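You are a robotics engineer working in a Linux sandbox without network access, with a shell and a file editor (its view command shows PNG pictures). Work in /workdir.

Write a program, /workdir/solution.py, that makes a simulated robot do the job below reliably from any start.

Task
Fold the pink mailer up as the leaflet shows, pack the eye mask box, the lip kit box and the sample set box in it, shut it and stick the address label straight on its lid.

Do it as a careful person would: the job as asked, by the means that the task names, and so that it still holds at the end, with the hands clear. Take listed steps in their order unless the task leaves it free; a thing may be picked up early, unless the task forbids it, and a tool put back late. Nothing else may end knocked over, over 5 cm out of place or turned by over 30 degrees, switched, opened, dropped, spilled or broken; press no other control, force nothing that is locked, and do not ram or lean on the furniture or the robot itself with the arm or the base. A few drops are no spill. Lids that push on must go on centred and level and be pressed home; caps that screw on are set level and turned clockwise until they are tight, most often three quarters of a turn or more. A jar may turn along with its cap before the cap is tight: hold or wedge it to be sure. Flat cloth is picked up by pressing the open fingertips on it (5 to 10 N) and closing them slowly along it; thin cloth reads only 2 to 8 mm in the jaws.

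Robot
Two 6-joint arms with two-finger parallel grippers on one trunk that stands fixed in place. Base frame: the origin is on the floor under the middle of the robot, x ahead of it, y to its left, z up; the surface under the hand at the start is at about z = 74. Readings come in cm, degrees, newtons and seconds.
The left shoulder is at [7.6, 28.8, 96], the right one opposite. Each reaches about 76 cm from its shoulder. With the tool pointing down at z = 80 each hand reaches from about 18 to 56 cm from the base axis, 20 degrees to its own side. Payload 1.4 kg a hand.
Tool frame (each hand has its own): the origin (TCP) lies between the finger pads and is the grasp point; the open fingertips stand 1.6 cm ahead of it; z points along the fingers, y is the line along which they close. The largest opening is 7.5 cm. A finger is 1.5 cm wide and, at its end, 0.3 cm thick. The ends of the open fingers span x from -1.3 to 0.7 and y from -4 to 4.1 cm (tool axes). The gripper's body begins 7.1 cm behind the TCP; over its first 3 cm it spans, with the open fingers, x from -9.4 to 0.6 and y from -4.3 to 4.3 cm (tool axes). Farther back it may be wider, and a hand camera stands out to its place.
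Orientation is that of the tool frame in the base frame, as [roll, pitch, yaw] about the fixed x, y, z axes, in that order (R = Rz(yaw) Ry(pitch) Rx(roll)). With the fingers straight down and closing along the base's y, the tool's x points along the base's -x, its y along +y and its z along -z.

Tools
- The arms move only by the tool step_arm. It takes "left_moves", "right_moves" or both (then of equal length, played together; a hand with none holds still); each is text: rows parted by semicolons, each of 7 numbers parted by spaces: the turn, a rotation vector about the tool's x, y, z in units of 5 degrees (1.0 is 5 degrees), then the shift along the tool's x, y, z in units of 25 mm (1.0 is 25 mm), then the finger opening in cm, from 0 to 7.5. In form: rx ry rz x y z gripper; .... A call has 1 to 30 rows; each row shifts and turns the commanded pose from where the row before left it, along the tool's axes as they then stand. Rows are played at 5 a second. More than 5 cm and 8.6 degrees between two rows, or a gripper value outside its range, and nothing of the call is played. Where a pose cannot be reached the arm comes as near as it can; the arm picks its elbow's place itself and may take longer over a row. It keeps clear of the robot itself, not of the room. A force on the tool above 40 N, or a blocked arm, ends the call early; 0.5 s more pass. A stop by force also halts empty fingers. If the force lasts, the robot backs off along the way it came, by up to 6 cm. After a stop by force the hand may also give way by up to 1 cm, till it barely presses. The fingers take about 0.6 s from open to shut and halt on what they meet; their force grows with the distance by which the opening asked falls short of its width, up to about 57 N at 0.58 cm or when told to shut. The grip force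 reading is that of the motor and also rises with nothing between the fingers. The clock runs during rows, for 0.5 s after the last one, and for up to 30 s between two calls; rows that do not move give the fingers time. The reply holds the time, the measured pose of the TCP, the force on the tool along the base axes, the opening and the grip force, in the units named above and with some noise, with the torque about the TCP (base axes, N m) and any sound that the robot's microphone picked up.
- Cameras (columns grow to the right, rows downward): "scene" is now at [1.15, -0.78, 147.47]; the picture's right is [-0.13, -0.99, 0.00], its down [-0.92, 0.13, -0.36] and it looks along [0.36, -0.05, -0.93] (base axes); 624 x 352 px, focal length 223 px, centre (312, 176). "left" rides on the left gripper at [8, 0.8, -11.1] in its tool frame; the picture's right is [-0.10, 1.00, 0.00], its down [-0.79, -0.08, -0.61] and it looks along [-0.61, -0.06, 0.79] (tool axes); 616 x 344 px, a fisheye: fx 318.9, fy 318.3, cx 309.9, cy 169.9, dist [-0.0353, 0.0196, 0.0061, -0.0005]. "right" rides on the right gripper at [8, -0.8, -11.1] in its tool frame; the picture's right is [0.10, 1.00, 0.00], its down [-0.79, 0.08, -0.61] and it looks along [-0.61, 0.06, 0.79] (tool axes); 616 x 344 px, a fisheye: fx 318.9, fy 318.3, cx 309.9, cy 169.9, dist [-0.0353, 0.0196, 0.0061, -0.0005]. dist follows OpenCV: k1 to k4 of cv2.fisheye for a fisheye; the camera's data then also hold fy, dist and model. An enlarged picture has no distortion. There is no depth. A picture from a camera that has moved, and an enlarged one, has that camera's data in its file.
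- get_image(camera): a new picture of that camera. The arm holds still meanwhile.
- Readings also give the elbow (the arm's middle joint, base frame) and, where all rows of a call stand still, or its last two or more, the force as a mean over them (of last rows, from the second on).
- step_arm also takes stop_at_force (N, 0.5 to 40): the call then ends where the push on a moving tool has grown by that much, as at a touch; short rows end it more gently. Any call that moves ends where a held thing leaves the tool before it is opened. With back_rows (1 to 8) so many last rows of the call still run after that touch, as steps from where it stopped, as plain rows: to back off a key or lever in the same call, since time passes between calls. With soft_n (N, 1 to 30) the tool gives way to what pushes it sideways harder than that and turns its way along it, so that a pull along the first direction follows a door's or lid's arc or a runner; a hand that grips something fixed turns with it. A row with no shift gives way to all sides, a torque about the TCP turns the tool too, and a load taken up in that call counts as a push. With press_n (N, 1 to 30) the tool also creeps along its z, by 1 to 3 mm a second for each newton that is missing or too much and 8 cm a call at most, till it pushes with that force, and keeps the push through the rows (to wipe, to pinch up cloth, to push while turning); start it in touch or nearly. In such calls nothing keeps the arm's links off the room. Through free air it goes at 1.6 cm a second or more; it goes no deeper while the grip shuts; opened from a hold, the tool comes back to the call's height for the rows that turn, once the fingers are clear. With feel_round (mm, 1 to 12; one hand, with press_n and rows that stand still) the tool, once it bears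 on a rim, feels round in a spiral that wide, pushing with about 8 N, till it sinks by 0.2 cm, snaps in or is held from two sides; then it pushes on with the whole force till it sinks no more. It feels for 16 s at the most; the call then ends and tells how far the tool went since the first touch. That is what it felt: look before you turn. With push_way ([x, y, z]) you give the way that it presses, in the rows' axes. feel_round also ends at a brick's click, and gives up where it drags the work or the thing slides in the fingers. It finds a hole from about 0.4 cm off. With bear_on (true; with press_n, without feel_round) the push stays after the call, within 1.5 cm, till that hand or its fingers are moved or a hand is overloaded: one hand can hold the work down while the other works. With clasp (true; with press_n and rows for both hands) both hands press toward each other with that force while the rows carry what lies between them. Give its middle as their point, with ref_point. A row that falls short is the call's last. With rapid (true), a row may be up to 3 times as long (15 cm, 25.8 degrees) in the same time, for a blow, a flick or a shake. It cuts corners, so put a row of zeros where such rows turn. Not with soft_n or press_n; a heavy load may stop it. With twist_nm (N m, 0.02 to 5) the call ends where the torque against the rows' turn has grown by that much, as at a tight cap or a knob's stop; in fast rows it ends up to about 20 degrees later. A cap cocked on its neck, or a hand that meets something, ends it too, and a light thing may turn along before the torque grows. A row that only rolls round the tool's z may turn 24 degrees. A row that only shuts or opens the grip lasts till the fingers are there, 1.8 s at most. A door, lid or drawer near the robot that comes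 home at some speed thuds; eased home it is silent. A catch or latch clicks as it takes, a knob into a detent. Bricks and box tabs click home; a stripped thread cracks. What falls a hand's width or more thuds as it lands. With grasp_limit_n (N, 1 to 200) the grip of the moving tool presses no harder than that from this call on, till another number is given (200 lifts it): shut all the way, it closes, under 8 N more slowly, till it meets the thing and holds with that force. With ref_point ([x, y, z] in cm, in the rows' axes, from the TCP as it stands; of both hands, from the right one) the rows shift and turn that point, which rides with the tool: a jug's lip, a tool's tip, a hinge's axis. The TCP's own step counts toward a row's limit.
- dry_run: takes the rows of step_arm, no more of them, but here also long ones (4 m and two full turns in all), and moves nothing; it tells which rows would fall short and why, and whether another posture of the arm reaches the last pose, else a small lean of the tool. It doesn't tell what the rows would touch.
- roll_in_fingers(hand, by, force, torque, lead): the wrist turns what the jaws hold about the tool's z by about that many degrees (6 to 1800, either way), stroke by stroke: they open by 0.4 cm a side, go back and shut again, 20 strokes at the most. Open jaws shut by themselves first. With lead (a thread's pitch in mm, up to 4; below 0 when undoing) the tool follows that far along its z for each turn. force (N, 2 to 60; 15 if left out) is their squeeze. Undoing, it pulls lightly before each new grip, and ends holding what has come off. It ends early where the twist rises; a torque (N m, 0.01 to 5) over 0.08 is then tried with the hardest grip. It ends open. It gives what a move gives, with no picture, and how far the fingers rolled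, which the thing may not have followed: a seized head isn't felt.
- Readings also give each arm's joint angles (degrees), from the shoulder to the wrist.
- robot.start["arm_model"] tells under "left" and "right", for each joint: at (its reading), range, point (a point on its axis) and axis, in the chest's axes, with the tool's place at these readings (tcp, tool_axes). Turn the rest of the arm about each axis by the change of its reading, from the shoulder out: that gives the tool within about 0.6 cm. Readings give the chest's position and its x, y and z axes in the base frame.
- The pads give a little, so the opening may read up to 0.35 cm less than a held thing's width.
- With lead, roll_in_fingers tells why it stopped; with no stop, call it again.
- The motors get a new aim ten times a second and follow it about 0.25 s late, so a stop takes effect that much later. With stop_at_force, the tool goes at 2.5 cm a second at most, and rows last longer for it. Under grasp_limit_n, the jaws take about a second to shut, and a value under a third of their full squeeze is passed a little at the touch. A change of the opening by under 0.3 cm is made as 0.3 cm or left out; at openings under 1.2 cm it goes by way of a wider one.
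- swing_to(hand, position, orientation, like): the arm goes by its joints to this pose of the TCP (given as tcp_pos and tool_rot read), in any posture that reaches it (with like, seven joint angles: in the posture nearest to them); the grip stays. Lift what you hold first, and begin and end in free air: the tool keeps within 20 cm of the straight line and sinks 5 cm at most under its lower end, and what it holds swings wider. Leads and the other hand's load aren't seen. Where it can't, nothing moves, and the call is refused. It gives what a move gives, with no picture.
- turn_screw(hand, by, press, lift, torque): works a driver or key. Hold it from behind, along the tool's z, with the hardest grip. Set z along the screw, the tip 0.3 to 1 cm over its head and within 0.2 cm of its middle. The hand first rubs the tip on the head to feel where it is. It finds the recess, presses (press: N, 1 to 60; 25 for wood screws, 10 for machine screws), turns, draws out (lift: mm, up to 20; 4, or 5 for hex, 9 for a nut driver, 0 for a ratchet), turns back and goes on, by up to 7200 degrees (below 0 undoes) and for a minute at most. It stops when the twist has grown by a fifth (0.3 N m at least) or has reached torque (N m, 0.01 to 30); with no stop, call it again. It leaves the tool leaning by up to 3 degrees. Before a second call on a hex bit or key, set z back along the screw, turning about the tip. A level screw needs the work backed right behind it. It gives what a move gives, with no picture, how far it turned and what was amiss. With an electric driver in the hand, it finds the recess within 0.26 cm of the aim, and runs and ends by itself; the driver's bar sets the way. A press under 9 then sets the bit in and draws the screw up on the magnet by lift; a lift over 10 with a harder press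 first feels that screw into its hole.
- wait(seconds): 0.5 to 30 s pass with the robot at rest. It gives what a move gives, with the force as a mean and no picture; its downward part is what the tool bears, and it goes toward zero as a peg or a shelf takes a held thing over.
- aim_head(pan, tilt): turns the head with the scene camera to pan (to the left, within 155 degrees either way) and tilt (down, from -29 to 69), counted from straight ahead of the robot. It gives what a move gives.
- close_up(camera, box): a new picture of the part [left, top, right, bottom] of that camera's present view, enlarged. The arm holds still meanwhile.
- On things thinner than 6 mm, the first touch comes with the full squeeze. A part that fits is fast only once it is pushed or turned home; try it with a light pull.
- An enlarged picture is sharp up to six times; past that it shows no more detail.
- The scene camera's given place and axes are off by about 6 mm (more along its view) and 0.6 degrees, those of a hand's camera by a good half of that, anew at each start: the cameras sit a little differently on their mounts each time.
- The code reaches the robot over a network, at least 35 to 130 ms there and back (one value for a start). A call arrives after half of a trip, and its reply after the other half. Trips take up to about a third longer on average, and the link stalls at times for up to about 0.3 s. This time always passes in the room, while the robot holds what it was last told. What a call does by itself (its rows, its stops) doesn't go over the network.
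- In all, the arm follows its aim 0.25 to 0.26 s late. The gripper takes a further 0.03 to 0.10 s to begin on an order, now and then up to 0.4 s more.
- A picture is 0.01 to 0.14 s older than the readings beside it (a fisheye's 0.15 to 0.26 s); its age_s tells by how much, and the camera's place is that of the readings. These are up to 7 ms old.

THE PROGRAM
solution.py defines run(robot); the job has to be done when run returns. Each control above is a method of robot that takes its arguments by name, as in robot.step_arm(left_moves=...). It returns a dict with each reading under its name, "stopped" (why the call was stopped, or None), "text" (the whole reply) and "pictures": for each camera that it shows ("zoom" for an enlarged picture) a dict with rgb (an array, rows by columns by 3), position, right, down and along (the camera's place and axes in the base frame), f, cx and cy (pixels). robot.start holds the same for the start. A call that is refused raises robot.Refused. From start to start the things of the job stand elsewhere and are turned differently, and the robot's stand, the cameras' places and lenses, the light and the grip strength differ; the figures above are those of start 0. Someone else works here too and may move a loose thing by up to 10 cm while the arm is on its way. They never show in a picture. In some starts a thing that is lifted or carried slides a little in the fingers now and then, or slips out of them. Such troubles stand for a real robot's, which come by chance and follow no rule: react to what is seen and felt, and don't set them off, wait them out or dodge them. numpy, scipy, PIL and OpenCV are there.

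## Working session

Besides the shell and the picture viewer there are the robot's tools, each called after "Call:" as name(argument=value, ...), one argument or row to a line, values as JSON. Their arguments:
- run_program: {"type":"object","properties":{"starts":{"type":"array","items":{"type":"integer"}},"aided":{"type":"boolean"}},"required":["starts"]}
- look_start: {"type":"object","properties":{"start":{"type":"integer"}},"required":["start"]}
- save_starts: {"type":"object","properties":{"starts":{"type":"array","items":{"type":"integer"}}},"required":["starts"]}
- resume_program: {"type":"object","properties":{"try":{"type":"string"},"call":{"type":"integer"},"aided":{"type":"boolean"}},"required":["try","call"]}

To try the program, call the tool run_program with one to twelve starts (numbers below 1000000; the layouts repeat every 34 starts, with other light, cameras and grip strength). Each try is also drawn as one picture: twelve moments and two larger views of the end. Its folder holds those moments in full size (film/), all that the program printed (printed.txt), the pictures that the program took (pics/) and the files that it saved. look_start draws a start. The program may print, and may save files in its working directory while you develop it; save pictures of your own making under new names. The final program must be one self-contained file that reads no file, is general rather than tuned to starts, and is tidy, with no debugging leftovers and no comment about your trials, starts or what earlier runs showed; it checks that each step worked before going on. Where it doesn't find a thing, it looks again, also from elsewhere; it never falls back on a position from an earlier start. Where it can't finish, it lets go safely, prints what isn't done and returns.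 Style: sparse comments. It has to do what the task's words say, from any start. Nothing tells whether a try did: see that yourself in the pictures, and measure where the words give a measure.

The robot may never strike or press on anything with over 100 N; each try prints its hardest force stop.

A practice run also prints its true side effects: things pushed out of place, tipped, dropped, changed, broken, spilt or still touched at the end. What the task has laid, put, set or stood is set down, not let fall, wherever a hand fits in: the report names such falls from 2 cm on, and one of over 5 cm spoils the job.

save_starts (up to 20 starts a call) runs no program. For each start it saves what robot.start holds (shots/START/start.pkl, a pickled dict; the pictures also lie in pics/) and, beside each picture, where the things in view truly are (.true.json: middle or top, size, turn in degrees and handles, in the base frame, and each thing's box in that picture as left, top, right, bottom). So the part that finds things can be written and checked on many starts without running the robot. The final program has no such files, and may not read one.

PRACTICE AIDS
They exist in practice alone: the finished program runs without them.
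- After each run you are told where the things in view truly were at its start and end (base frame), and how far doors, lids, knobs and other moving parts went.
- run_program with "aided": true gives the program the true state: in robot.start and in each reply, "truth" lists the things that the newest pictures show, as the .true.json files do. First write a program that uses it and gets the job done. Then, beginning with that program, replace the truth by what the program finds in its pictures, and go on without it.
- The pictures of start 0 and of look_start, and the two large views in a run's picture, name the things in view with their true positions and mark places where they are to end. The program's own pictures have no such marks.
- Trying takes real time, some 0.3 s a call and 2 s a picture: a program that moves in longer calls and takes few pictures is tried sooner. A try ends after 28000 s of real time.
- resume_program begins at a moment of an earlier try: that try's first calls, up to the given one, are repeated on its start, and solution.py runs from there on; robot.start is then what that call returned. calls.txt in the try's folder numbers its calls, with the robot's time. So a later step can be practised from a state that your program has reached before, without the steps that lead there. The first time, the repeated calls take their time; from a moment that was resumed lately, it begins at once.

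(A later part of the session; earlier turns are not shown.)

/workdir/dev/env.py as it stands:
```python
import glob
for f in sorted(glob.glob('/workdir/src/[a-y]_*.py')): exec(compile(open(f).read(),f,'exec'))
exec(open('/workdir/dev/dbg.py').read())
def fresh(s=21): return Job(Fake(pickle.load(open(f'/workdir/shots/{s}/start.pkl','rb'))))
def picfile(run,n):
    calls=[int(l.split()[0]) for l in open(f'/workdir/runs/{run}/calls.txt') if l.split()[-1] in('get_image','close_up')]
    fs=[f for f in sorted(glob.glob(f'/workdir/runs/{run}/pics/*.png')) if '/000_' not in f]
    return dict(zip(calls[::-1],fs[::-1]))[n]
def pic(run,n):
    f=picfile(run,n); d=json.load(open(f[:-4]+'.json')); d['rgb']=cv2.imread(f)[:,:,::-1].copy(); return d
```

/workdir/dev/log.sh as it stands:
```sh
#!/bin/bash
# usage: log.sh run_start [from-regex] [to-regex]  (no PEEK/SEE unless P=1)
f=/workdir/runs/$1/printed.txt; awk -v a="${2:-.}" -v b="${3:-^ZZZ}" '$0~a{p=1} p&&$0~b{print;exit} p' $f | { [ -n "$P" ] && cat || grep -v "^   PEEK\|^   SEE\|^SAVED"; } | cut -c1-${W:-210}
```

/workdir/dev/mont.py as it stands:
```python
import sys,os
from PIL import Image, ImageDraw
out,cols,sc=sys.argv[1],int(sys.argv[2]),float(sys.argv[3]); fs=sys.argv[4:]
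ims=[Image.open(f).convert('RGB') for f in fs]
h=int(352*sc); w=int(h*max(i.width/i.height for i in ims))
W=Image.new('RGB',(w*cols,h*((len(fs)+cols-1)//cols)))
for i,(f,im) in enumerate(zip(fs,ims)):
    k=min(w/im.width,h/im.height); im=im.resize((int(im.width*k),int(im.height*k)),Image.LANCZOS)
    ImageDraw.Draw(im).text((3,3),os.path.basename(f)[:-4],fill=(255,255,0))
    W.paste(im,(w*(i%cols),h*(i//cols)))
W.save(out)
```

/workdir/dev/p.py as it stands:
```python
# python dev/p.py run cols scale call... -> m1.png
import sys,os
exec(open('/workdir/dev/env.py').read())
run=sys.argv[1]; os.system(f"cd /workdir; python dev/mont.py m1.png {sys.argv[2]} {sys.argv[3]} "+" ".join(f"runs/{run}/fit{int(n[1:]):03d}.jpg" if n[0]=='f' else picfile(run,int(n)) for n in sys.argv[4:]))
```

Call:
run_program(
  starts=[4,7,1,2],
  aided=true,
)

```text
start 4: the program ran to its end; ended at 605 s after 313 calls; force stops 0; side effects: parcel label does not stay where it was left; picture: runs/087_start4/film.png
truly, at the start (base frame, cm): pink mailer middle [36.6, -5.0, 74.1], turned -91.0 degrees; eye mask box middle [46.0, -43.1, 74.8], turned -52.0 degrees; pink mailer inside top [37.0, -5.0, 74.3], turned -91.0 degrees; lip kit box middle [29.1, -38.5, 74.8], turned -45.0 degrees; sample set box middle [51.3, -26.4, 74.8], turned 76.0 degrees; address label middle [39.3, 32.5, 81.5], turned -111.0 degrees; pink mailer right inner wall middle [36.3, -24.4, 74.1], turned to 0.0 degrees (shut 90.0, open 0.0); label feeder middle [42.6, 31.2, 77.7], turned -111.0 degrees; pink mailer right wall top middle [36.4, -21.0, 74.1], turned to 0.0 degrees (shut 90.0, open 0.0); pink mailer right front ear middle [27.5, -16.5, 74.1], turned to -0.0 degrees (shut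 90.0, open 0.0); pink mailer right outer wall middle [36.4, -17.5, 74.1], turned to -0.0 degrees (shut 90.0, open 0.0); pink mailer right back ear middle [45.4, -16.8, 74.1], turned to 0.0 degrees (shut 90.0, open 0.0); pink mailer front wall middle [27.6, -4.9, 74.1], turned to 0.0 degrees (shut 90.0, open 0.0); pink mailer left inner wall middle [37.0, 14.4, 74.1], turned to 0.0 degrees (shut 90.0, open 0.0); mailer leaflet middle [63.4, 36.2, 87.3], turned -90.0 degrees; pink mailer left wall top middle [36.9, 11.0, 74.1], turned to 0.0 degrees (shut 90.0, open 0.0)
truly, at the end (base frame, cm): pink mailer middle [39.9, -12.2, 74.1], turned -102.0 degrees; eye mask box middle [40.2, -11.1, 75.1], turned 79.0 degrees; pink mailer inside top [40.3, -12.3, 74.3], turned -102.0 degrees; lip kit box middle [40.1, -12.0, 76.7], turned 77.0 degrees; sample set box middle [40.3, -11.4, 78.4], turned 77.0 degrees; address label middle [32.4, 23.3, 96.7], turned -151.0 degrees; label feeder middle [42.7, 31.2, 77.7], turned -111.0 degrees; pink mailer left lid wing middle [42.1, -4.9, 83.9], turned to 103.3 degrees (shut 90.0, open 0.0); pink mailer left wall top middle [41.7, -3.4, 80.5], turned to 84.0 degrees (shut 90.0, open 0.0); pink mailer tuck flap middle [36.5, -11.5, 89.6], turned to 61.4 degrees (shut 90.0, open 0.0); pink mailer left outer wall middle [41.8, -3.1, 77.3], turned to 89.6 degrees (shut 90.0, open 0.0); pink mailer left inner wall middle [41.6, -3.8, 77.4], turned to 95.3 degrees (shut 90.0, open 0.0); pink mailer lid middle [42.4, -12.8, 85.2], turned to 34.8 degrees (shut 90.0, open 0.0); pink mailer front wall middle [34.1, -11.0, 77.3], turned to 89.5 degrees (shut 90.0, open 0.0); mailer leaflet middle [63.4, 36.2, 87.3], turned -90.0 degrees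; pink mailer back wall middle [45.6, -13.4, 77.3], turned to 90.0 degrees (shut 90.0, open 0.0)
truly, parts that move: pink mailer right inner wall turns from 90 (shut) to 0 (open) degrees: 0 at the start, 0 to 107.1 on the way, 97.2 at the end; pink mailer right wall top turns from 90 (shut) to 0 (open) degrees: 0 at the start, -0.1 to 98.6 on the way, 82.1 at the end; pink mailer right front ear turns from 90 (shut) to 0 (open) degrees: -0 at the start, -0 to 172 on the way, 89.5 at the end; pink mailer right outer wall turns from 90 (shut) to 0 (open) degrees: -0 at the start, -3.9 to 90.4 on the way, 89.6 at the end; pink mailer right back ear turns from 90 (shut) to 0 (open) degrees: 0 at the start, -0.2 to 154 on the way, 89.5 at the end; pink mailer front wall turns from 90 (shut) to 0 (open) degrees: 0 at the start, 0 to 89.5 on the way, 89.5 at the end; pink mailer left inner wall turns from 90 (shut) to 0 (open) degrees: 0 at the start, 0 to 106.6 on the way, 95.3 at the end; pink mailer left wall top turns from 90 (shut) to 0 (open) degrees: 0 at the start, 0 to 99.4 on the way, 84 at the end
OK 262 (43.2,6.7,-81) moved [ 0.6 -0. ] -3 share 0.57/67 err [-0.67 -0.62] -1 z0.5 tilt2 lid=72/68 | 
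   rim 263 0.93 M=([43.9,7.3,74.6],-80.0,2) back=91.2 earBR=89.5 earFR=89.5 front=89.4 innerR=98.3 lid=67.7 outerR=89.6 topR=81 tuck=103.7 wingR=172.0
   PEEK 267 free M=([42.0,1.8,74.1],-68.0,0) back~=91 earBL=89.5 earBR=89.5 earFR=89.5 front~=89 innerR=97.5 lid=47.2 outerR=89.6 topL=83.5 topR=81.7 wingL=103 wingR=103.3
   PEEK 269 pressed M=([38.8,0.2,74.1],-51.0,0) back~=91 earBL=89.5 earFR=89.5 front~=89 innerL=95.8 innerR=97.5 outerL=89.6 outerR=89.6 topL=83.6 topR=81.7 wingL=102.9 wingR=103.2
   LOOK 274 (38.0,-0.4,-51) moved [-5.2 -7.1] 30 share 0.65/157 err [-0.79 -0.48] 0 z0.0 tilt0 lid=90/40 | tuck=64.9 wingR=103.2
   rim 276 0.99 M=([38.8,0.1,74.1],-51.0,0) back~=91 earBL=89.5 earFR=89.5 front~=90 innerL=95.8 outerL=89.6 topL=83.6 tuck=64.9 wingL=102.9 wingR=103.2
SAVED tuck_in call 276 t None
STEP stick_label
   find address label 0.93
   plan 3.0 (40, 0, -1) [42. -2.] -115
   NOTE 278 left hand out of reach, approached as far as the arm can: row 15 (row 15: the arm would meet the robot's body; short by 1.0 cm and 0.0 degrees)
   LOOK 284 (41.8,-1.9,-107) moved [-0.2  0.1] 8 share 0.67/117 err [-0.86 -0.62] -0 z0.0 tilt0  | back~=91 front~=88 wingR=103.0
   LABEL 286 [38.82 32.13 81.8 ] -111.5 share 0.95 [([39.3, 32.5, 81.5], -111.0, 0)]
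   LABEL 288 [38.97 32.   81.84] -111.9 share 0.97 [([39.3, 32.5, 81.5], -111.0, 0)]
   PEEK 290 under M=([42.7,-1.3,74.1],-107.0,0) back~=89 earBL=89.5 earFL=89.5 front=89.5 innerL=95.3 outerL=89.6 topL=84 tuck=64.8 wingL=102.7
   PEEK 293 peeled M=([42.7,-1.3,74.1],-107.0,0) back~=89 earBL=89.5 earFL=89.5 front=89.5 innerL=95.3 outerL=89.6 topL=84 tuck=64.8 wingL=102.7
   LOOK 294 (41.8,-1.9,-107) moved [-0.  0.] 0 share 0.61/107 err [-0.87 -0.61] -0 z0.0 tilt0  | back~=89 earFL=89.5 tuck=64.8 wingL=102.7
   LABEL 296 [42.2  -3.61 85.12] -106.8 share 0.0 off [0. 0. 0.] 0.0 [([43.5, -3.0, 85.6], -106.0, 30)]
   find address label 0.51
   find address label 0.51
   find address label 0.5
   find address label 0.51
   find address label 0.5
   find address label 0.57
   find address label 0.62
   find address label 0.51
FAILED stick_label Failed('the address label was not found') call 312 ['drive:2216', 'stick_label:2109', 'take_label:2065', 'find:1172']
SAVED failed call 312 t None
   SEE 313 failed M=([39.9,-12.2,74.1],-102.0,0) back=90 front=89.5 innerL=95.3 lid=34.8 outerL=89.6 topL=84 tuck=61.4 wingL=103.3

start 7: the program ran to its end; ended at 671 s after 356 calls; force stops 0; side effects: none; picture: runs/087_start7/film.png
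truly, at the start (base frame, cm): pink mailer middle [31.3, 10.9, 74.1], turned -86.0 degrees; eye mask box middle [51.9, -9.0, 74.8], turned -11.0 degrees; pink mailer inside top [31.7, 10.9, 74.3], turned -86.0 degrees; lip kit box middle [30.5, -30.5, 74.8], turned -5.0 degrees; sample set box middle [45.9, -24.3, 74.8], turned -78.0 degrees; address label middle [39.5, 49.3, 81.5], turned -55.0 degrees; pink mailer left back ear middle [39.4, 23.1, 74.1], turned to 0.0 degrees (shut 90.0, open 0.0); pink mailer left outer wall middle [30.4, 23.3, 74.1], turned to -0.0 degrees (shut 90.0, open 0.0); pink mailer back wall middle [40.3, 11.5, 74.1], turned to -0.0 degrees (shut 90.0, open 0.0); pink mailer left wall top middle [30.2, 26.8, 74.1], turned to 0.0 degrees (shut 90.0, open 0.0); pink mailer left inner wall middle [29.9, 30.2, 74.1], turned to 0.0 degrees (shut 90.0, open 0.0); pink mailer left front ear middle [21.6, 21.8, 74.1], turned to -0.0 degrees (shut 90.0, open 0.0); pink mailer left lid wing middle [48.5, 22.6, 74.1], turned to 0.0 degrees (shut 90.0, open 0.0); pink mailer front wall middle [22.3, 10.2, 74.1], turned to 0.0 degrees (shut 90.0, open 0.0); pink mailer lid middle [49.2, 12.1, 74.1], turned to -0.0 degrees (shut 90.0, open 0.0); pink mailer right back ear middle [41.0, -0.1, 74.1], turned to 0.0 degrees (shut 90.0, open 0.0)
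truly, at the end (base frame, cm): pink mailer middle [38.4, -0.2, 74.1], turned -52.0 degrees; eye mask box middle [38.9, -0.2, 75.1], turned 127.0 degrees; lip kit box middle [38.6, 0.2, 76.7], turned 127.0 degrees; address label middle [33.3, 33.5, 96.1], turned -17.0 degrees; label feeder middle [42.4, 51.3, 77.7], turned -55.0 degrees; pink mailer left lid wing middle [33.9, 6.0, 83.3], turned to 102.9 degrees (shut 90.0, open 0.0); pink mailer left wall top middle [32.9, 7.0, 80.5], turned to 82.7 degrees (shut 90.0, open 0.0); pink mailer left outer wall middle [32.7, 7.2, 77.3], turned to 89.6 degrees (shut 90.0, open 0.0); pink mailer left inner wall middle [33.1, 6.6, 77.4], turned to 96.6 degrees (shut 90.0, open 0.0); mailer leaflet middle [62.8, 52.1, 87.3], turned -89.0 degrees; pink mailer lid middle [40.0, 1.0, 84.8], turned to 40.3 degrees (shut 90.0, open 0.0); pink mailer tuck flap middle [34.9, -2.9, 88.3], turned to 64.6 degrees (shut 90.0, open 0.0); pink mailer back wall middle [43.0, 3.4, 77.3], turned to 90.9 degrees (shut 90.0, open 0.0)
truly, parts that move: pink mailer left back ear turns from 90 (shut) to 0 (open) degrees: 0 at the start, -1.1 to 157.6 on the way, 89.5 at the end; pink mailer left outer wall turns from 90 (shut) to 0 (open) degrees: -0 at the start, -0 to 90.6 on the way, 89.6 at the end; pink mailer back wall turns from 90 (shut) to 0 (open) degrees: -0 at the start, -1.5 to 136.7 on the way, 90.9 at the end; pink mailer left wall top turns from 90 (shut) to 0 (open) degrees: 0 at the start, 0 to 99.5 on the way, 82.7 at the end; pink mailer left inner wall turns from 90 (shut) to 0 (open) degrees: 0 at the start, 0 to 108.4 on the way, 96.6 at the end; pink mailer left front ear turns from 90 (shut) to 0 (open) degrees: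 -0 at the start, -0 to 150 on the way, 89.5 at the end; pink mailer left lid wing turns from 90 (shut) to 0 (open) degrees: 0 at the start, -1.3 to 172 on the way, 102.9 at the end; pink mailer front wall turns from 90 (shut) to 0 (open) degrees: 0 at the start, 0 to 89.7 on the way, 89.4 at the end
9.5 front=89.5 innerR=98.5 lid=66.9 outerR=89.7 topR=80.7 tuck=113.4 wingL=103.1 wingR=172.0
   PEEK 309 in M=([44.0,6.6,74.4],-82.0,1) back=91.2 earBR=89.5 earFR=89.5 front=89.4 innerR=98.5 lid=66.9 outerR=89.7 topR=80.7 tuck=103.9 wingR=172.0
   LOOK 310 (43.4,6.5,-82) moved [ 0.5 -0. ] -3 share 0.58/80 err [-0.6 -0.1] 0 z0.3 tilt1 lid=72/67 | topR=80.7
   rim 311 0.88 M=([44.0,6.6,74.4],-82.0,1) back=91.2 earBR=89.5 earFR=89.5 front=89.4 innerR=98.5 lid=66.9 outerR=89.7 topR=80.7 tuck=103.9 wingR=172.0
   PEEK 316 free M=([41.8,1.3,74.1],-71.0,0) back~=90 earBL=89.5 earBR=89.5 earFR=89.5 front~=90 innerR=97 lid=46.9 outerR=89.6 topL=82.7 topR=82.3 wingL=103 wingR=103.3
   PEEK 318 pressed M=([38.5,-0.1,74.1],-54.0,0) back~=91 earBL=89.5 earFR=89.5 front~=90 innerL=96.6 innerR=96.9 outerL=89.6 outerR=89.6 topL=82.7 topR=82.4 wingL=102.9 wingR=103.2
   LOOK 323 (37.8,-0.3,-53) moved [-5.6 -6.8] 29 share 0.54/132 err [-0.62 -0.08] -1 z0.0 tilt0 lid=90/40 | tuck=64.7 wingR=103.2
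   rim 326 0.98 M=([38.4,-0.2,74.1],-52.0,0) back~=91 earBL=89.5 earFR=89.5 front~=89 innerL=96.6 outerL=89.6 topL=82.7 tuck=64.7 wingL=102.9 wingR=103.2
SAVED tuck_in call 326 t None
STEP stick_label
   find address label 0.9
   plan 4.0 (40, 12, 1) [37.78 -0.28] -53
   LABEL 329 [38.42 49.03 82.35] -55.1 share 0.78 [([39.5, 49.3, 81.5], -55.0, 0)]
   LABEL 331 [38.43 49.24 82.33] -55.4 share 0.92 [([39.5, 49.3, 81.5], -55.0, 0)]
   PEEK 333 under M=([38.4,-0.2,74.1],-52.0,0) back~=91 earBL=89.5 earFL=89.5 earFR=89.5 front~=89 innerL=96.6 outerL=89.6 topL=82.7 tuck=64.7 wingL=102.9
   PEEK 336 peeled M=([38.4,-0.2,74.1],-52.0,0) back~=91 earBL=89.5 earFR=89.5 front~=89 innerL=96.6 outerL=89.6 topL=82.7 tuck=64.7 wingL=102.9 wingR=103.2
   LOOK 337 (37.8,-0.3,-53) moved [0. 0.] -0 share 0.54/102 err [-0.62 -0.07] -1 z0.0 tilt0  | back~=91 front~=89 tuck=64.7 wingL=102.9 wingR=103.2
   LABEL 339 [40.52 -2.55 85.66] -47.1 share 0.2 off [1.42 0.1  0.  ] 7.7 [([41.1, -1.4, 85.6], -52.0, 44)]
   find address label 0.54
   find address label 0.54
   find address label 0.53
   find address label 0.53
   find address label 0.53
   find address label 0.45
   find address label 0.56
   find address label 0.66
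FAILED stick_label Failed('the address label was not found') call 355 ['drive:2216', 'stick_label:2109', 'take_label:2065', 'find:1172']
SAVED failed call 355 t None
   SEE 356 failed M=([38.4,-0.2,74.1],-52.0,0) back=90.9 innerL=96.6 lid=40.3 outerL=89.6 topL=82.7 tuck=64.6 wingL=102.9

start 1: the program ran to its end; ended at 394 s after 188 calls; force stops 0; side effects: parcel right front ear is still touched; parcel right back ear is still touched; parcel left inner is still touched; picture: runs/087_start1/film.png
truly, at the start (base frame, cm): pink mailer middle [44.4, 11.6, 74.1], turned -94.0 degrees; eye mask box middle [35.6, -21.2, 74.8], turned -5.0 degrees; pink mailer inside top [44.8, 11.5, 74.3], turned -94.0 degrees; lip kit box middle [52.6, -33.5, 74.8], turned 164.0 degrees; sample set box middle [53.6, -12.2, 74.8], turned -136.0 degrees; address label middle [38.1, 45.4, 81.5], turned -112.0 degrees; pink mailer left front ear middle [36.4, 23.8, 74.1], turned to -0.0 degrees (shut 90.0, open 0.0); pink mailer front wall middle [35.4, 12.3, 74.1], turned to 0.0 degrees (shut 90.0, open 0.0); pink mailer left outer wall middle [45.4, 24.0, 74.1], turned to -0.0 degrees (shut 90.0, open 0.0); pink mailer left wall top middle [45.7, 27.5, 74.1], turned to 0.0 degrees (shut 90.0, open 0.0); pink mailer right front ear middle [34.7, 0.7, 74.1], turned to -0.0 degrees (shut 90.0, open 0.0); pink mailer right inner wall middle [42.9, -7.8, 74.1], turned to 0.0 degrees (shut 90.0, open 0.0); pink mailer left inner wall middle [45.9, 30.9, 74.1], turned to 0.0 degrees (shut 90.0, open 0.0); pink mailer right wall top middle [43.2, -4.4, 74.1], turned to 0.0 degrees (shut 90.0, open 0.0); pink mailer right outer wall middle [43.5, -0.9, 74.1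], turned to -0.0 degrees (shut 90.0, open 0.0); pink mailer left back ear middle [54.2, 22.5, 74.1], turned to 0.0 degrees (shut 90.0, open 0.0)
truly, at the end (base frame, cm): pink mailer middle [38.7, -4.9, 74.2], turned -88.0 degrees; eye mask box middle [29.1, -32.8, 74.8], turned -1.0 degrees; pink mailer inside top [39.1, -4.9, 74.3], turned -88.0 degrees; lip kit box middle [52.6, -33.5, 74.8], turned 164.0 degrees; sample set box middle [39.6, -32.4, 74.8], turned -180.0 degrees; pink mailer left outer wall middle [38.4, 4.4, 77.3], turned to 89.8 degrees (shut 90.0, open 0.0); pink mailer left inner wall middle [38.5, 3.2, 77.9], turned to 118.5 degrees (shut 90.0, open 0.0); pink mailer left front ear middle [35.1, 4.0, 77.2], turned to 89.9 degrees (shut 90.0, open 0.0); pink mailer right front ear middle [35.6, -13.9, 77.2], turned to 91.3 degrees (shut 90.0, open 0.0); pink mailer right back ear middle [42.1, -13.7, 77.1], turned to 91.2 degrees (shut 90.0, open 0.0); pink mailer right outer wall middle [39.0, -17.4, 74.2], turned to 0.7 degrees (shut 90.0, open 0.0); pink mailer left wall top middle [38.4, 4.2, 80.7], turned to 48.9 degrees (shut 90.0, open 0.0); pink mailer right wall top middle [39.1, -20.9, 74.2], turned to -0.0 degrees (shut 90.0, open 0.0); pink mailer front wall middle [32.7, -5.1, 77.3], turned to 88.4 degrees (shut 90.0, open 0.0); pink mailer right inner wall middle [39.2, -24.3, 74.3], turned to -0.0 degrees (shut 90.0, open 0.0); pink mailer back wall middle [44.5, -4.7, 77.3], turned to 91.2 degrees (shut 90.0, open 0.0)
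truly, parts that move: pink mailer left front ear turns from 90 (shut) to 0 (open) degrees: -0 at the start, -0 to 168.8 on the way, 89.9 at the end; pink mailer front wall turns from 90 (shut) to 0 (open) degrees: 0 at the start, 0 to 89.3 on the way, 88.4 at the end; pink mailer left outer wall turns from 90 (shut) to 0 (open) degrees: -0 at the start, -0 to 90.5 on the way, 89.8 at the end; pink mailer left wall top turns from 90 (shut) to 0 (open) degrees: 0 at the start, 0 to 60.1 on the way, 48.9 at the end; pink mailer right front ear turns from 90 (shut) to 0 (open) degrees: -0 at the start, -0 to 172 on the way, 91.3 at the end; pink mailer right inner wall turns from 90 (shut) to 0 (open) degrees: 0 at the start, 0 to 0 on the way, -0 at the end; pink mailer left inner wall turns from 90 (shut) to 0 (open) degrees: 0 at the start, 0 to 133.9 on the way, 118.5 at the end; pink mailer right wall top turns from 90 (shut) to 0 (open) degrees: 0 at the start, 0 to 0 on the way, -0 at the end
 tilt0 front=89/89 back=92/92 lid=0/-0 wingR=-0/-1 earBL=53 earFL=82/79 | 
   SEE 140 ear M=([39.0,-5.3,74.1],-91.0,0) back=92.3 earBL=149.3 earBR=90.9 earFL=91 earFR=90.7 front=89.2
   LOOK 144 (39.2,-5.1,-89) moved [0.3 0.2] -1 share 0.82/173 err [0.51 0.11] 0 z0.0 tilt0 front=89/89 back=92/92 lid=0/-1 wingR=-1/-1 earBL=97/96 earFL=79 | 
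   SEE 147 ear M=([38.6,-5.2,74.1],-89.0,0) back=92.3 earBL=95.6 earBR=91 earFL=168.8 earFR=91.3 front=89.2
   LOOK 151 (39.1,-5.1,-88) moved [-0.1  0. ] 1 share 0.84/172 err [0.51 0.14] 1 z0.0 tilt0 front=89/89 back=92/92 lid=-0/-1 wingR=-1/-1 earBL=97 earFL=103/101 | 
   SEE 155 under M=([38.4,-5.6,74.1],-89.0,0) back=92.2 earBR=92 earFR=92.3 front=89 innerL=10.8 outerL=15.1 topL=11.7
   PEEK 157 pressed M=([38.4,-5.6,74.1],-89.0,0) back~=92 earBL=89.5 earBR=92 earFL=101.3 earFR=92.3 front~=89 innerL=69.1 outerL=89.5 topL=17.9 wingL=-4.0
   PEEK 163 low M=([38.5,-5.5,74.1],-89.0,0) back~=92 earBL=90.2 earBR=92.1 earFL=90.2 earFR=92.4 front=88.6 innerL=131.3 outerL=90.5 topL=34.8
   PEEK 166 tilt M=([38.9,-6.4,74.4],-89.0,1) back~=95 earBL=90 earBR=92.3 earFL=90 earFR=92.6 front=88.6 innerL=121 outerL=90.5 topL=58.5
   PEEK 169 open M=([38.5,-4.8,74.1],-88.0,0) back~=92 earBL=89.6 earBR=91.4 earFL=90 earFR=91.5 front=88.5 innerL=122.7 outerL=90.1 topL=45.1
   PEEK 172 tilt M=([38.8,-5.8,74.7],-89.0,3) back~=86 earBL=89.9 earBR=92.2 earFL=89.9 earFR=92.4 front=88.6 innerL=119.8 outerL=90.4 outerR=3.4 topL=59.8
   PEEK 175 open M=([38.6,-4.9,74.1],-88.0,0) back~=91 earBL=89.6 earBR=91.6 earFL=90 earFR=91.8 front=88.5 innerL=119.3 outerL=89.8 topL=47.3
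   PEEK 178 tilt M=([38.9,-5.9,74.6],-89.0,3) back~=87 earBL=90 earBR=92 earFL=90 earFR=92.3 front=88.6 innerL=119.7 outerL=90.4 outerR=2.9 topL=59.9
   PEEK 181 open M=([38.7,-4.9,74.2],-89.0,0) back~=93 earBL=89.6 earBR=91 earFL=89.9 earFR=91.1 front=88.5 innerL=119.1 outerL=89.9 topL=48.6
   PEEK 184 tilt M=([39.0,-6.0,74.6],-89.0,3) back~=87 earBL=89.9 earBR=92.3 earFL=89.9 earFR=92.7 front=88.6 innerL=119.5 outerL=90.4 outerR=2.8 topL=60.1
   PEEK 187 open M=([38.7,-4.9,74.2],-88.0,0) back~=92 earBL=89.6 earBR=91.2 earFL=89.9 earFR=91.3 front=88.4 innerL=118.6 outerL=89.8 topL=48.9
FAILED left_side Failed('a side wall did not click home') call 187 ['drive:2216', 'left_side:1795', 'roll_side:1789']
SAVED failed call 187 t None
   SEE 188 failed M=([38.7,-4.9,74.2],-88.0,0) back~=92 earBL=89.6 earBR=91.2 earFL=89.9 earFR=91.3 front=88.4 innerL=118.5 outerL=89.8 topL=48.9

start 2: the program ran to its end; ended at 655 s after 329 calls; force stops 0; side effects: none; picture: runs/087_start2/film.png
truly, at the start (base frame, cm): pink mailer middle [37.9, -0.3, 74.1], turned -75.0 degrees; eye mask box middle [31.5, -22.7, 74.8], turned -128.0 degrees; pink mailer inside top [38.3, -0.2, 74.3], turned -75.0 degrees; lip kit box middle [46.1, -30.5, 74.8], turned -76.0 degrees; sample set box middle [66.7, -17.3, 74.8], turned 161.0 degrees; address label middle [47.1, 41.1, 81.5], turned -82.0 degrees; pink mailer left front ear middle [26.3, 8.7, 74.1], turned to -0.0 degrees (shut 90.0, open 0.0); pink mailer right front ear middle [32.2, -13.8, 74.1], turned to -0.0 degrees (shut 90.0, open 0.0); pink mailer left outer wall middle [34.7, 11.8, 74.1], turned to -0.0 degrees (shut 90.0, open 0.0); pink mailer left wall top middle [33.8, 15.1, 74.1], turned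 to 0.0 degrees (shut 90.0, open 0.0); pink mailer left inner wall middle [33.0, 18.5, 74.1], turned to 0.0 degrees (shut 90.0, open 0.0); pink mailer right outer wall middle [41.1, -12.4, 74.1], turned to -0.0 degrees (shut 90.0, open 0.0); pink mailer front wall middle [29.2, -2.6, 74.1], turned to 0.0 degrees (shut 90.0, open 0.0); pink mailer right wall top middle [42.0, -15.8, 74.1], turned to 0.0 degrees (shut 90.0, open 0.0); pink mailer right inner wall middle [42.8, -19.1, 74.1], turned to 0.0 degrees (shut 90.0, open 0.0); pink mailer left back ear middle [43.6, 13.2, 74.1], turned to 0.0 degrees (shut 90.0, open 0.0)
truly, at the end (base frame, cm): pink mailer middle [43.0, 5.9, 74.1], turned -81.0 degrees; address label middle [43.5, 4.1, 80.4], turned -82.0 degrees; label feeder middle [50.6, 41.6, 77.7], turned -82.0 degrees; pink mailer left wall top middle [41.7, 14.8, 80.5], turned to 84.6 degrees (shut 90.0, open 0.0); pink mailer left outer wall middle [41.6, 15.2, 77.3], turned to 89.6 degrees (shut 90.0, open 0.0); pink mailer left inner wall middle [41.7, 14.5, 77.4], turned to 94.7 degrees (shut 90.0, open 0.0); pink mailer left lid wing middle [42.0, 13.5, 77.9], turned to 103.1 degrees (shut 90.0, open 0.0)
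truly, parts that move: pink mailer left front ear turns from 90 (shut) to 0 (open) degrees: -0 at the start, -0 to 168.6 on the way, 89.5 at the end; pink mailer right front ear turns from 90 (shut) to 0 (open) degrees: -0 at the start, -0 to 171.9 on the way, 89.5 at the end; pink mailer left outer wall turns from 90 (shut) to 0 (open) degrees: -0 at the start, -0 to 90.5 on the way, 89.6 at the end; pink mailer left wall top turns from 90 (shut) to 0 (open) degrees: 0 at the start, 0 to 98.3 on the way, 84.6 at the end; pink mailer left inner wall turns from 90 (shut) to 0 (open) degrees: 0 at the start, 0 to 106.9 on the way, 94.7 at the end; pink mailer right outer wall turns from 90 (shut) to 0 (open) degrees: -0 at the start, -1.4 to 90.5 on the way, 89.6 at the end; pink mailer front wall turns from 90 (shut) to 0 (open) degrees: 0 at the start, 0 to 89.5 on the way, 89.4 at the end; pink mailer right wall top turns from 90 (shut) to 0 (open) degrees: 0 at the start, 0 to 99.2 on the way, 84 at the end
low M=([42.8,6.5,74.2],-82.0,0) back~=93 earBR=89.5 earFR=89.5 front=89.5 innerR=95.4 lid=70.5 outerR=89.6 topR=83.9 tuck=108.1 wingL=103.2 wingR=172.0
   PEEK 289 in M=([42.7,6.5,74.2],-82.0,0) back=91.2 earBR=89.5 earFR=89.5 front=89.4 innerR=95.4 lid=70.5 outerR=89.6 topR=83.9 tuck=102.9 wingR=172.0
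   LOOK 290 (43.1,6.4,-82) moved [ 0.7 -0.1] -3 share 0.59/74 err [ 0.4  -0.09] 0 z0.1 tilt0 lid=74/70 | 
   rim 291 0.96 M=([42.7,6.5,74.2],-82.0,0) back=91.2 earBR=89.5 earFR=89.5 front=89.4 innerR=95.4 lid=70.5 outerR=89.6 topR=83.9 tuck=102.9 wingR=172.0
   PEEK 295 free M=([43.1,5.9,74.1],-81.0,0) earFL=89.5 front=89.4 innerL=94.7 lid=70 outerR=89.6 topL=84.6 topR=84 tuck=103 wingL=103.1 wingR=103.3
   PEEK 297 pressed M=([43.1,5.9,74.1],-81.0,0) back~=91 earBL=89.5 earFL=89.5 front=89.2 innerL=94.7 lid=91.2 outerL=89.6 topL=84.6 topR=84 tuck=88.4 wingL=103.1
   LOOK 301 (43.4,5.8,-81) moved [ 0.3 -0.6] 0 share 0.56/152 err [ 0.28 -0.06] -0 z0.0 tilt0 lid=90/91 | wingR=103.3
   rim 303 0.97 M=([43.1,5.9,74.1],-81.0,0) back~=91 earBL=89.5 earFL=89.5 front~=89 innerL=94.7 outerL=89.6 topL=84.6 wingL=103.1
SAVED tuck_in call 303 t None
STEP stick_label
   find address label 0.97
   plan 4.0 (40, 0, 1) [43.38  5.84] -81
   LABEL 306 [47.01 41.2  81.9 ] -82.1 share 0.81 [([47.1, 41.1, 81.5], -82.0, 0)]
   LABEL 308 [47.16 41.35 81.78] -81.7 share 0.97 [([47.1, 41.1, 81.5], -82.0, 0)]
   PEEK 310 under M=([43.1,5.9,74.1],-81.0,0) back=91.1 earBL=89.5 earFL=89.5 front~=89 innerL=94.7 lid=91.2 outerL=89.6 topL=84.6 wingL=103.1
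   PEEK 313 peeled M=([43.1,5.9,74.1],-81.0,0) back=91.1 earBL=89.5 earFL=89.5 front~=89 innerL=94.7 lid=91.2 outerL=89.6 topL=84.6 wingL=103.1
   LOOK 314 (43.4,5.8,-81) moved [ 0. -0.] 0 share 0.70/121 err [ 0.31 -0.07] -0 z0.0 tilt0  | earBL=89.5 earFL=89.5 front~=89 wingL=103.1
   LABEL 316 [44.95  3.53 84.76] -81.3 share 0.56 off [0.26 0.71 0.02] 0.2 [([44.4, 3.6, 85.2], -81.0, 44)]
   LABEL 318 [44.27  4.14 84.96] -80.7 share 0.53 off [-0.07 -0.33  0.01] 0.7 [([44.0, 4.3, 85.0], -81.0, 45)]
   SEE 321 laid M=([43.0,5.9,74.1],-81.0,0) back=91.1 earBR=89.5 earFR=89.5 front=89.3 innerR=95.3 lid=91.1 outerR=89.6 topR=84 tuck=88.5 wingR=103.3
   LOOK 328 (43.4,5.8,-81) moved [-0.1 -0. ] 0 share 0.66/114 err [ 0.35 -0.09] -0 z0.0 tilt0 lid=95 | back~=90 earBL=89.5 earFL=89.5 front~=90 wingL=103.1
   LABEL 329 [43.63  3.95 80.59] -81.9 share 1.0 off [-0.12 -0.11  0.01] -0.6 [([43.5, 4.1, 80.4], -82.0, 2)]
SAVED stick_label call 329 t None
```

```bash
cd /workdir
for s in 1 2 4 7; do echo == $s; P=1 dev/log.sh 087_start$s | sed -n '/STEP clamp_walls/,/STEP pack/p' | grep -E "LOOK|pressed|low |ears|clamped|back ear|SEE.*ear|NOTE" | sed -E 's/moved.*tilt[0-9]+//; s/M=\([^)]*\)//' | cut -c1-170 | head -24; done
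```

```text
== 1
   SEE 92 ear  back=70.7 earBR=147.6 front=89.2
   SEE 97 ear  back=70.8 earBR=87.4 earFR=172 front=89.1
   LOOK 101 (42.2,-0.2,-99)  front=90/89 back=70/71 lid=1/-1 wingR=3 earBR=88 earFR=97/96 | 
   back ear 0.21
   SEE 105 pulled  back=81.6 earBR=89.5 earFR=95.7 front=89.0
   LOOK 108 (42.2,-0.2,-100)  front=90/89 back=77 earBR=88/87 earFR=96/96 | back~=78
   both ears 0.29
   LOOK 112 (42.1,-0.2,-100)  back=82/83 lid=2 | earFR=89.4
   LOOK 114 (42.1,-0.2,-100)  back=84/85 lid=2 | earFR=89.8
   LOOK 116 (42.1,-0.2,-100)  back=84/86 lid=2 | earFR=90.4
   LOOK 118 (42.1,-0.2,-100)  back=91/92 lid=2 | earFR=89.7
   clamped 0.22 1.9958431811705268
   LOOK 122 (42.2,-0.2,-99)  front=89/89 back=92/92 lid=1/-0 | 
   LOOK 124 (38.6,-4.2,-88)  front=89/89 back=92/92 lid=1/-0 | 
   SEE 127 ear  back~=92 earBL=87.5 earBR=91.2 earFR=90.8 front=89.2
   NOTE 130 left hand out of reach, approached as far as the arm can: row 7 (row 7: the arm would meet the robot's body; short by 0.6 cm and 0.0 degrees)
   SEE 133 ear  back=92.3 earBL=49.7 earBR=91.5 earFL=142.8 earFR=91.9 front=89.2
   LOOK 137 (38.9,-5.2,-87)  front=89/89 back=92/92 lid=0/-0 wingR=-0/-1 earBL=53 earFL=82/79 | 
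   SEE 140 ear  back=92.3 earBL=149.3 earBR=90.9 earFL=91 earFR=90.7 front=89.2
   LOOK 144 (39.2,-5.1,-89)  front=89/89 back=92/92 lid=0/-1 wingR=-1/-1 earBL=97/96 earFL=79 | 
   SEE 147 ear  back=92.3 earBL=95.6 earBR=91 earFL=168.8 earFR=91.3 front=89.2
   LOOK 151 (39.1,-5.1,-88)  front=89/89 back=92/92 lid=-0/-1 wingR=-1/-1 earBL=97 earFL=103/101 | 
   SEE 155 under  back=92.2 earBR=92 earFR=92.3 front=89 innerL=10.8 outerL=15.1 topL=11.7
   PEEK 157 pressed  back~=92 earBL=89.5 earBR=92 earFL=101.3 earFR=92.3 front~=89 innerL=69.1 outerL=89.5 topL=17.9 wingL=-4.0
== 2
   SEE 91 ear  back=67 earBR=146.3 front=89.1 wingR=-4.3
   SEE 96 ear  back=67 earBR=86.9 earFR=171.9 front=89.1
   LOOK 100 (41.9,0.2,-100)  front=90/89 back=68/67 lid=-1/-1 wingR=-2 earBR=88/87 earFR=94/96 | 
   back ear 0.21
   SEE 104 pulled  back=79.3 earBR=89.7 earFR=95.5 front=88.9 wingR=-4.3
   LOOK 107 (41.9,0.1,-100)  front=90/89 back=76 earBR=86/87 earFR=96/96 | back~=75
   both ears 0.27
   LOOK 111 (41.9,0.2,-100)  back=79/79 lid=-1 | earBR=90.6 earFR=90.6
   LOOK 113 (41.9,0.2,-100)  back=85/85 lid=-1 | earBR=90.7 earFR=90.7
   LOOK 115 (41.9,0.2,-100)  back=89/89 lid=-1 | earFR=89.9
   clamped 0.21 1.9339151200037041
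   LOOK 119 (41.9,0.1,-100)  front=89/89 back=89/89 lid=-0/-1 | 
   LOOK 121 (38.6,-6.3,-88)  front=89/89 back=89/89 lid=-1/-1 | 
   SEE 124 ear  back=89 earBL=152.7 earBR=88.9 earFR=88.3 front~=90
   NOTE 127 left hand out of reach, approached as far as the arm can: row 7 (row 7: the arm would meet the robot's body; short by 0.4 cm and 0.0 degrees)
   SEE 130 ear  back=89.1 earBL=83.9 earBR=92.4 earFL=140.5 earFR=92.8 front=89.2
   LOOK 134 (38.8,-6.9,-86)  front=89/89 back=90/89 lid=-1/-1 wingR=-2/-4 earBL=85/84 earFL=79 | earBR=92.3 earFR=92.7
   SEE 137 ear  back=89.1 earBL=83.9 earBR=92.3 earFL=168.6 earFR=92.7 front=89.2
   LOOK 141 (38.7,-6.9,-86)  front=89/89 back=90/89 lid=-1/-1 wingR=-2/-4 earBL=85 earFL=103/101 | earBR=92.2 earFR=92.6
   SEE 145 under  back=89 earBR=92.3 earFR=92.6 front=89 innerL=10.4 outerL=16 topL=11.4
   PEEK 147 pressed  back~=89 earBL=89 earBR=92.3 earFL=100.9 earFR=92.6 front=89 innerL=11.4 outerL=83.6 topL=92.9
   PEEK 153 low  back~=89 earBL=89.5 earBR=92.4 earFL=89.5 earFR=92.7 front=89 innerL=73.8 outerL=89 topL=90.3
   NOTE 163 heard: click, click
   LOOK 169 (39.2,-6.7,-86)  front=89/88 back=89/88 lid=-0/-0 | earBL=89.5 earFL=89.5 earFR=92.5 innerL=99.5 topL=80.9
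== 4
   SEE 92 ear  back=70.4 earBR=154 front=89 wingR=-8.1
   SEE 97 ear  back=70.4 earBR=91.8 earFR=172 front=89.0
   LOOK 101 (42.0,-3.5,-97)  front=90/89 back=70/70 lid=0/-1 wingR=-3 earBR=94/92 earFR=97/96 | 
   back ear 0.2
   SEE 105 pulled  back=82.3 earBR=90.4 earFR=96.3 front=88.9 wingR=-8.1
   LOOK 108 (42.0,-3.6,-98)  front=90/89 back=78 earBR=98/90 earFR=97/96 | back~=77 wingR=-8.1
   both ears 0.26
   LOOK 112 (42.0,-3.5,-97)  back=77/78 lid=0 | earBR=92.6 earFR=92.4 wingR=-8.1
   LOOK 114 (42.0,-3.5,-97)  back=78/79 lid=0 | earBR=93.2 wingR=-8.1
   LOOK 116 (42.0,-3.4,-97)  back=79/80 lid=0 | wingR=-8.1
   LOOK 118 (42.0,-3.4,-97)  back=80/81 lid=0 | wingR=-8.1
   clamped 0.26 2.841257752875823
   LOOK 121 (42.0,-3.4,-97)  front=90/89 back=78/79 earBR=86/92 earFR=92/96 | 
   both ears 0.26
   LOOK 125 (42.1,-3.4,-97)  back=84/84 lid=0 | earBR=92.3 wingR=-8.1
   LOOK 127 (42.0,-3.4,-97)  back=87/88 lid=0 | earBR=92.5 wingR=-8.1
   clamped 0.23 1.3648264062905526
   LOOK 131 (42.0,-3.4,-97)  front=89/89 back=87/88 lid=0/-1 | wingR=-8.1
   LOOK 133 (38.7,-15.6,-88)  front=89/89 back=87/88 lid=-0/-1 | wingR=-8.1
   SEE 136 ear  back=87.9 earBL=163.4 earBR=89 earFR=88.2 front~=90
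   SEE 141 ear  back=88.1 earBL=90.4 earBR=92.2 earFL=151.3 earFR=92.7 front=89.3
   LOOK 145 (38.8,-15.9,-87)  front=89/89 back=87/88 lid=-0/-1 wingR=-7/-8 earBL=91/90 earFL=85 | earBR=92.2 earFR=92.7
   SEE 149 under  back=88 earBR=92 earFR=92.5 front=89.1 innerL=10.2 outerL=11.9 topL=11.0
   PEEK 151 pressed  back~=87 earBL=89.6 earBR=92 earFL=89.3 earFR=92.4 front=89.1 innerL=9.7 outerL=87.5 topL=97.4
== 7
   SEE 140 ear  back=69.9 earBR=145.2 front=89.1 wingR=-10.2
   SEE 145 ear  back=69.9 earBR=86.4 earFR=172 front=89.1
   LOOK 149 (42.1,0.3,-98)  front=90/89 back=69/70 lid=1 wingR=-7 earBR=88/86 earFR=97/96 | 
   back ear 0.2
   SEE 153 pulled  back=81.3 earBR=90.4 earFR=95.9 front=89.1 wingR=-10.2
   LOOK 156 (42.1,0.3,-98)  front=90/89 back=77 earBR=90/86 earFR=97/96 | back~=77
   both ears 0.3
   LOOK 160 (42.0,0.4,-98)  back=82/83 lid=1 | earFR=91.6
   LOOK 162 (42.0,0.4,-98)  back=82/83 lid=1 | 
   LOOK 164 (42.1,0.4,-98)  back=87/88 lid=1 | earBR=94.4
   clamped 0.23 1.8387567359193198
   LOOK 168 (42.1,0.5,-98)  front=89/89 back=87/87 lid=1/-0 | earBR=93 earFR=93.1
   LOOK 170 (38.7,-3.9,-89)  front=89/89 back=87/87 lid=1/-0 | 
   SEE 173 ear  back=87.2 earBL=157.6 earBR=89.9 earFR=89 front~=88
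   SEE 178 ear  back~=89 earBL=86.6 earBR=92.2 earFL=148.4 earFR=92.6 front=89.0
   LOOK 182 (38.7,-4.2,-87)  front=89/89 back=87/87 lid=0/-1 wingR=-9/-10 earBL=88/87 earFL=82 | earBR=92.1 earFR=92.6
   SEE 186 under  back=87.2 earBR=92.6 earFR=92.8 front=88.8 innerL=10.1 outerL=13.9 topL=11.0
   PEEK 188 pressed  back~=88 earBL=89.1 earBR=92.6 earFL=89.2 earFR=92.9 front=88.8 innerL=11 outerL=85.6 topL=94.3
   PEEK 194 low  back~=88 earBL=89.4 earBR=92.5 earFL=89.5 earFR=92.7 front=88.8 innerL=70.2 outerL=89.1 topL=92.8
   NOTE 199 stopped in row 2 (left hand): the held thing left the tool; the commanded pose is now the measured one
   NOTE 206 heard: click, click
   LOOK 212 (39.1,-4.1,-88)  front=89/89 back=87/88 lid=0/-1 | earFL=89.5 innerL=99.6 topL=80.8
   LOOK 214 (38.6,3.5,-92)  front=88/89 back=87/88 lid=-0/-1 earBR=88 earFR=92/91 | earFL=89.6 innerL=99.4
   SEE 218 under  back=87.6 earBL=89.8 earFL=89.8 front=89.1 innerL=98.8 innerR=8.2 outerL=90.3 outerR=17.5 topL=81.6 topR=9.1
```

```bash
cd /workdir && python dev/p.py 087_start2 3 0.68 289 291 295 297 f301 f316 321 f329 && cp m1.png m2.png && python dev/p.py 087_start4 3 0.68 263 267 f296 && python dev/mont.py m3.png 1 1 m2.png m1.png
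```

```text
(no output)
```

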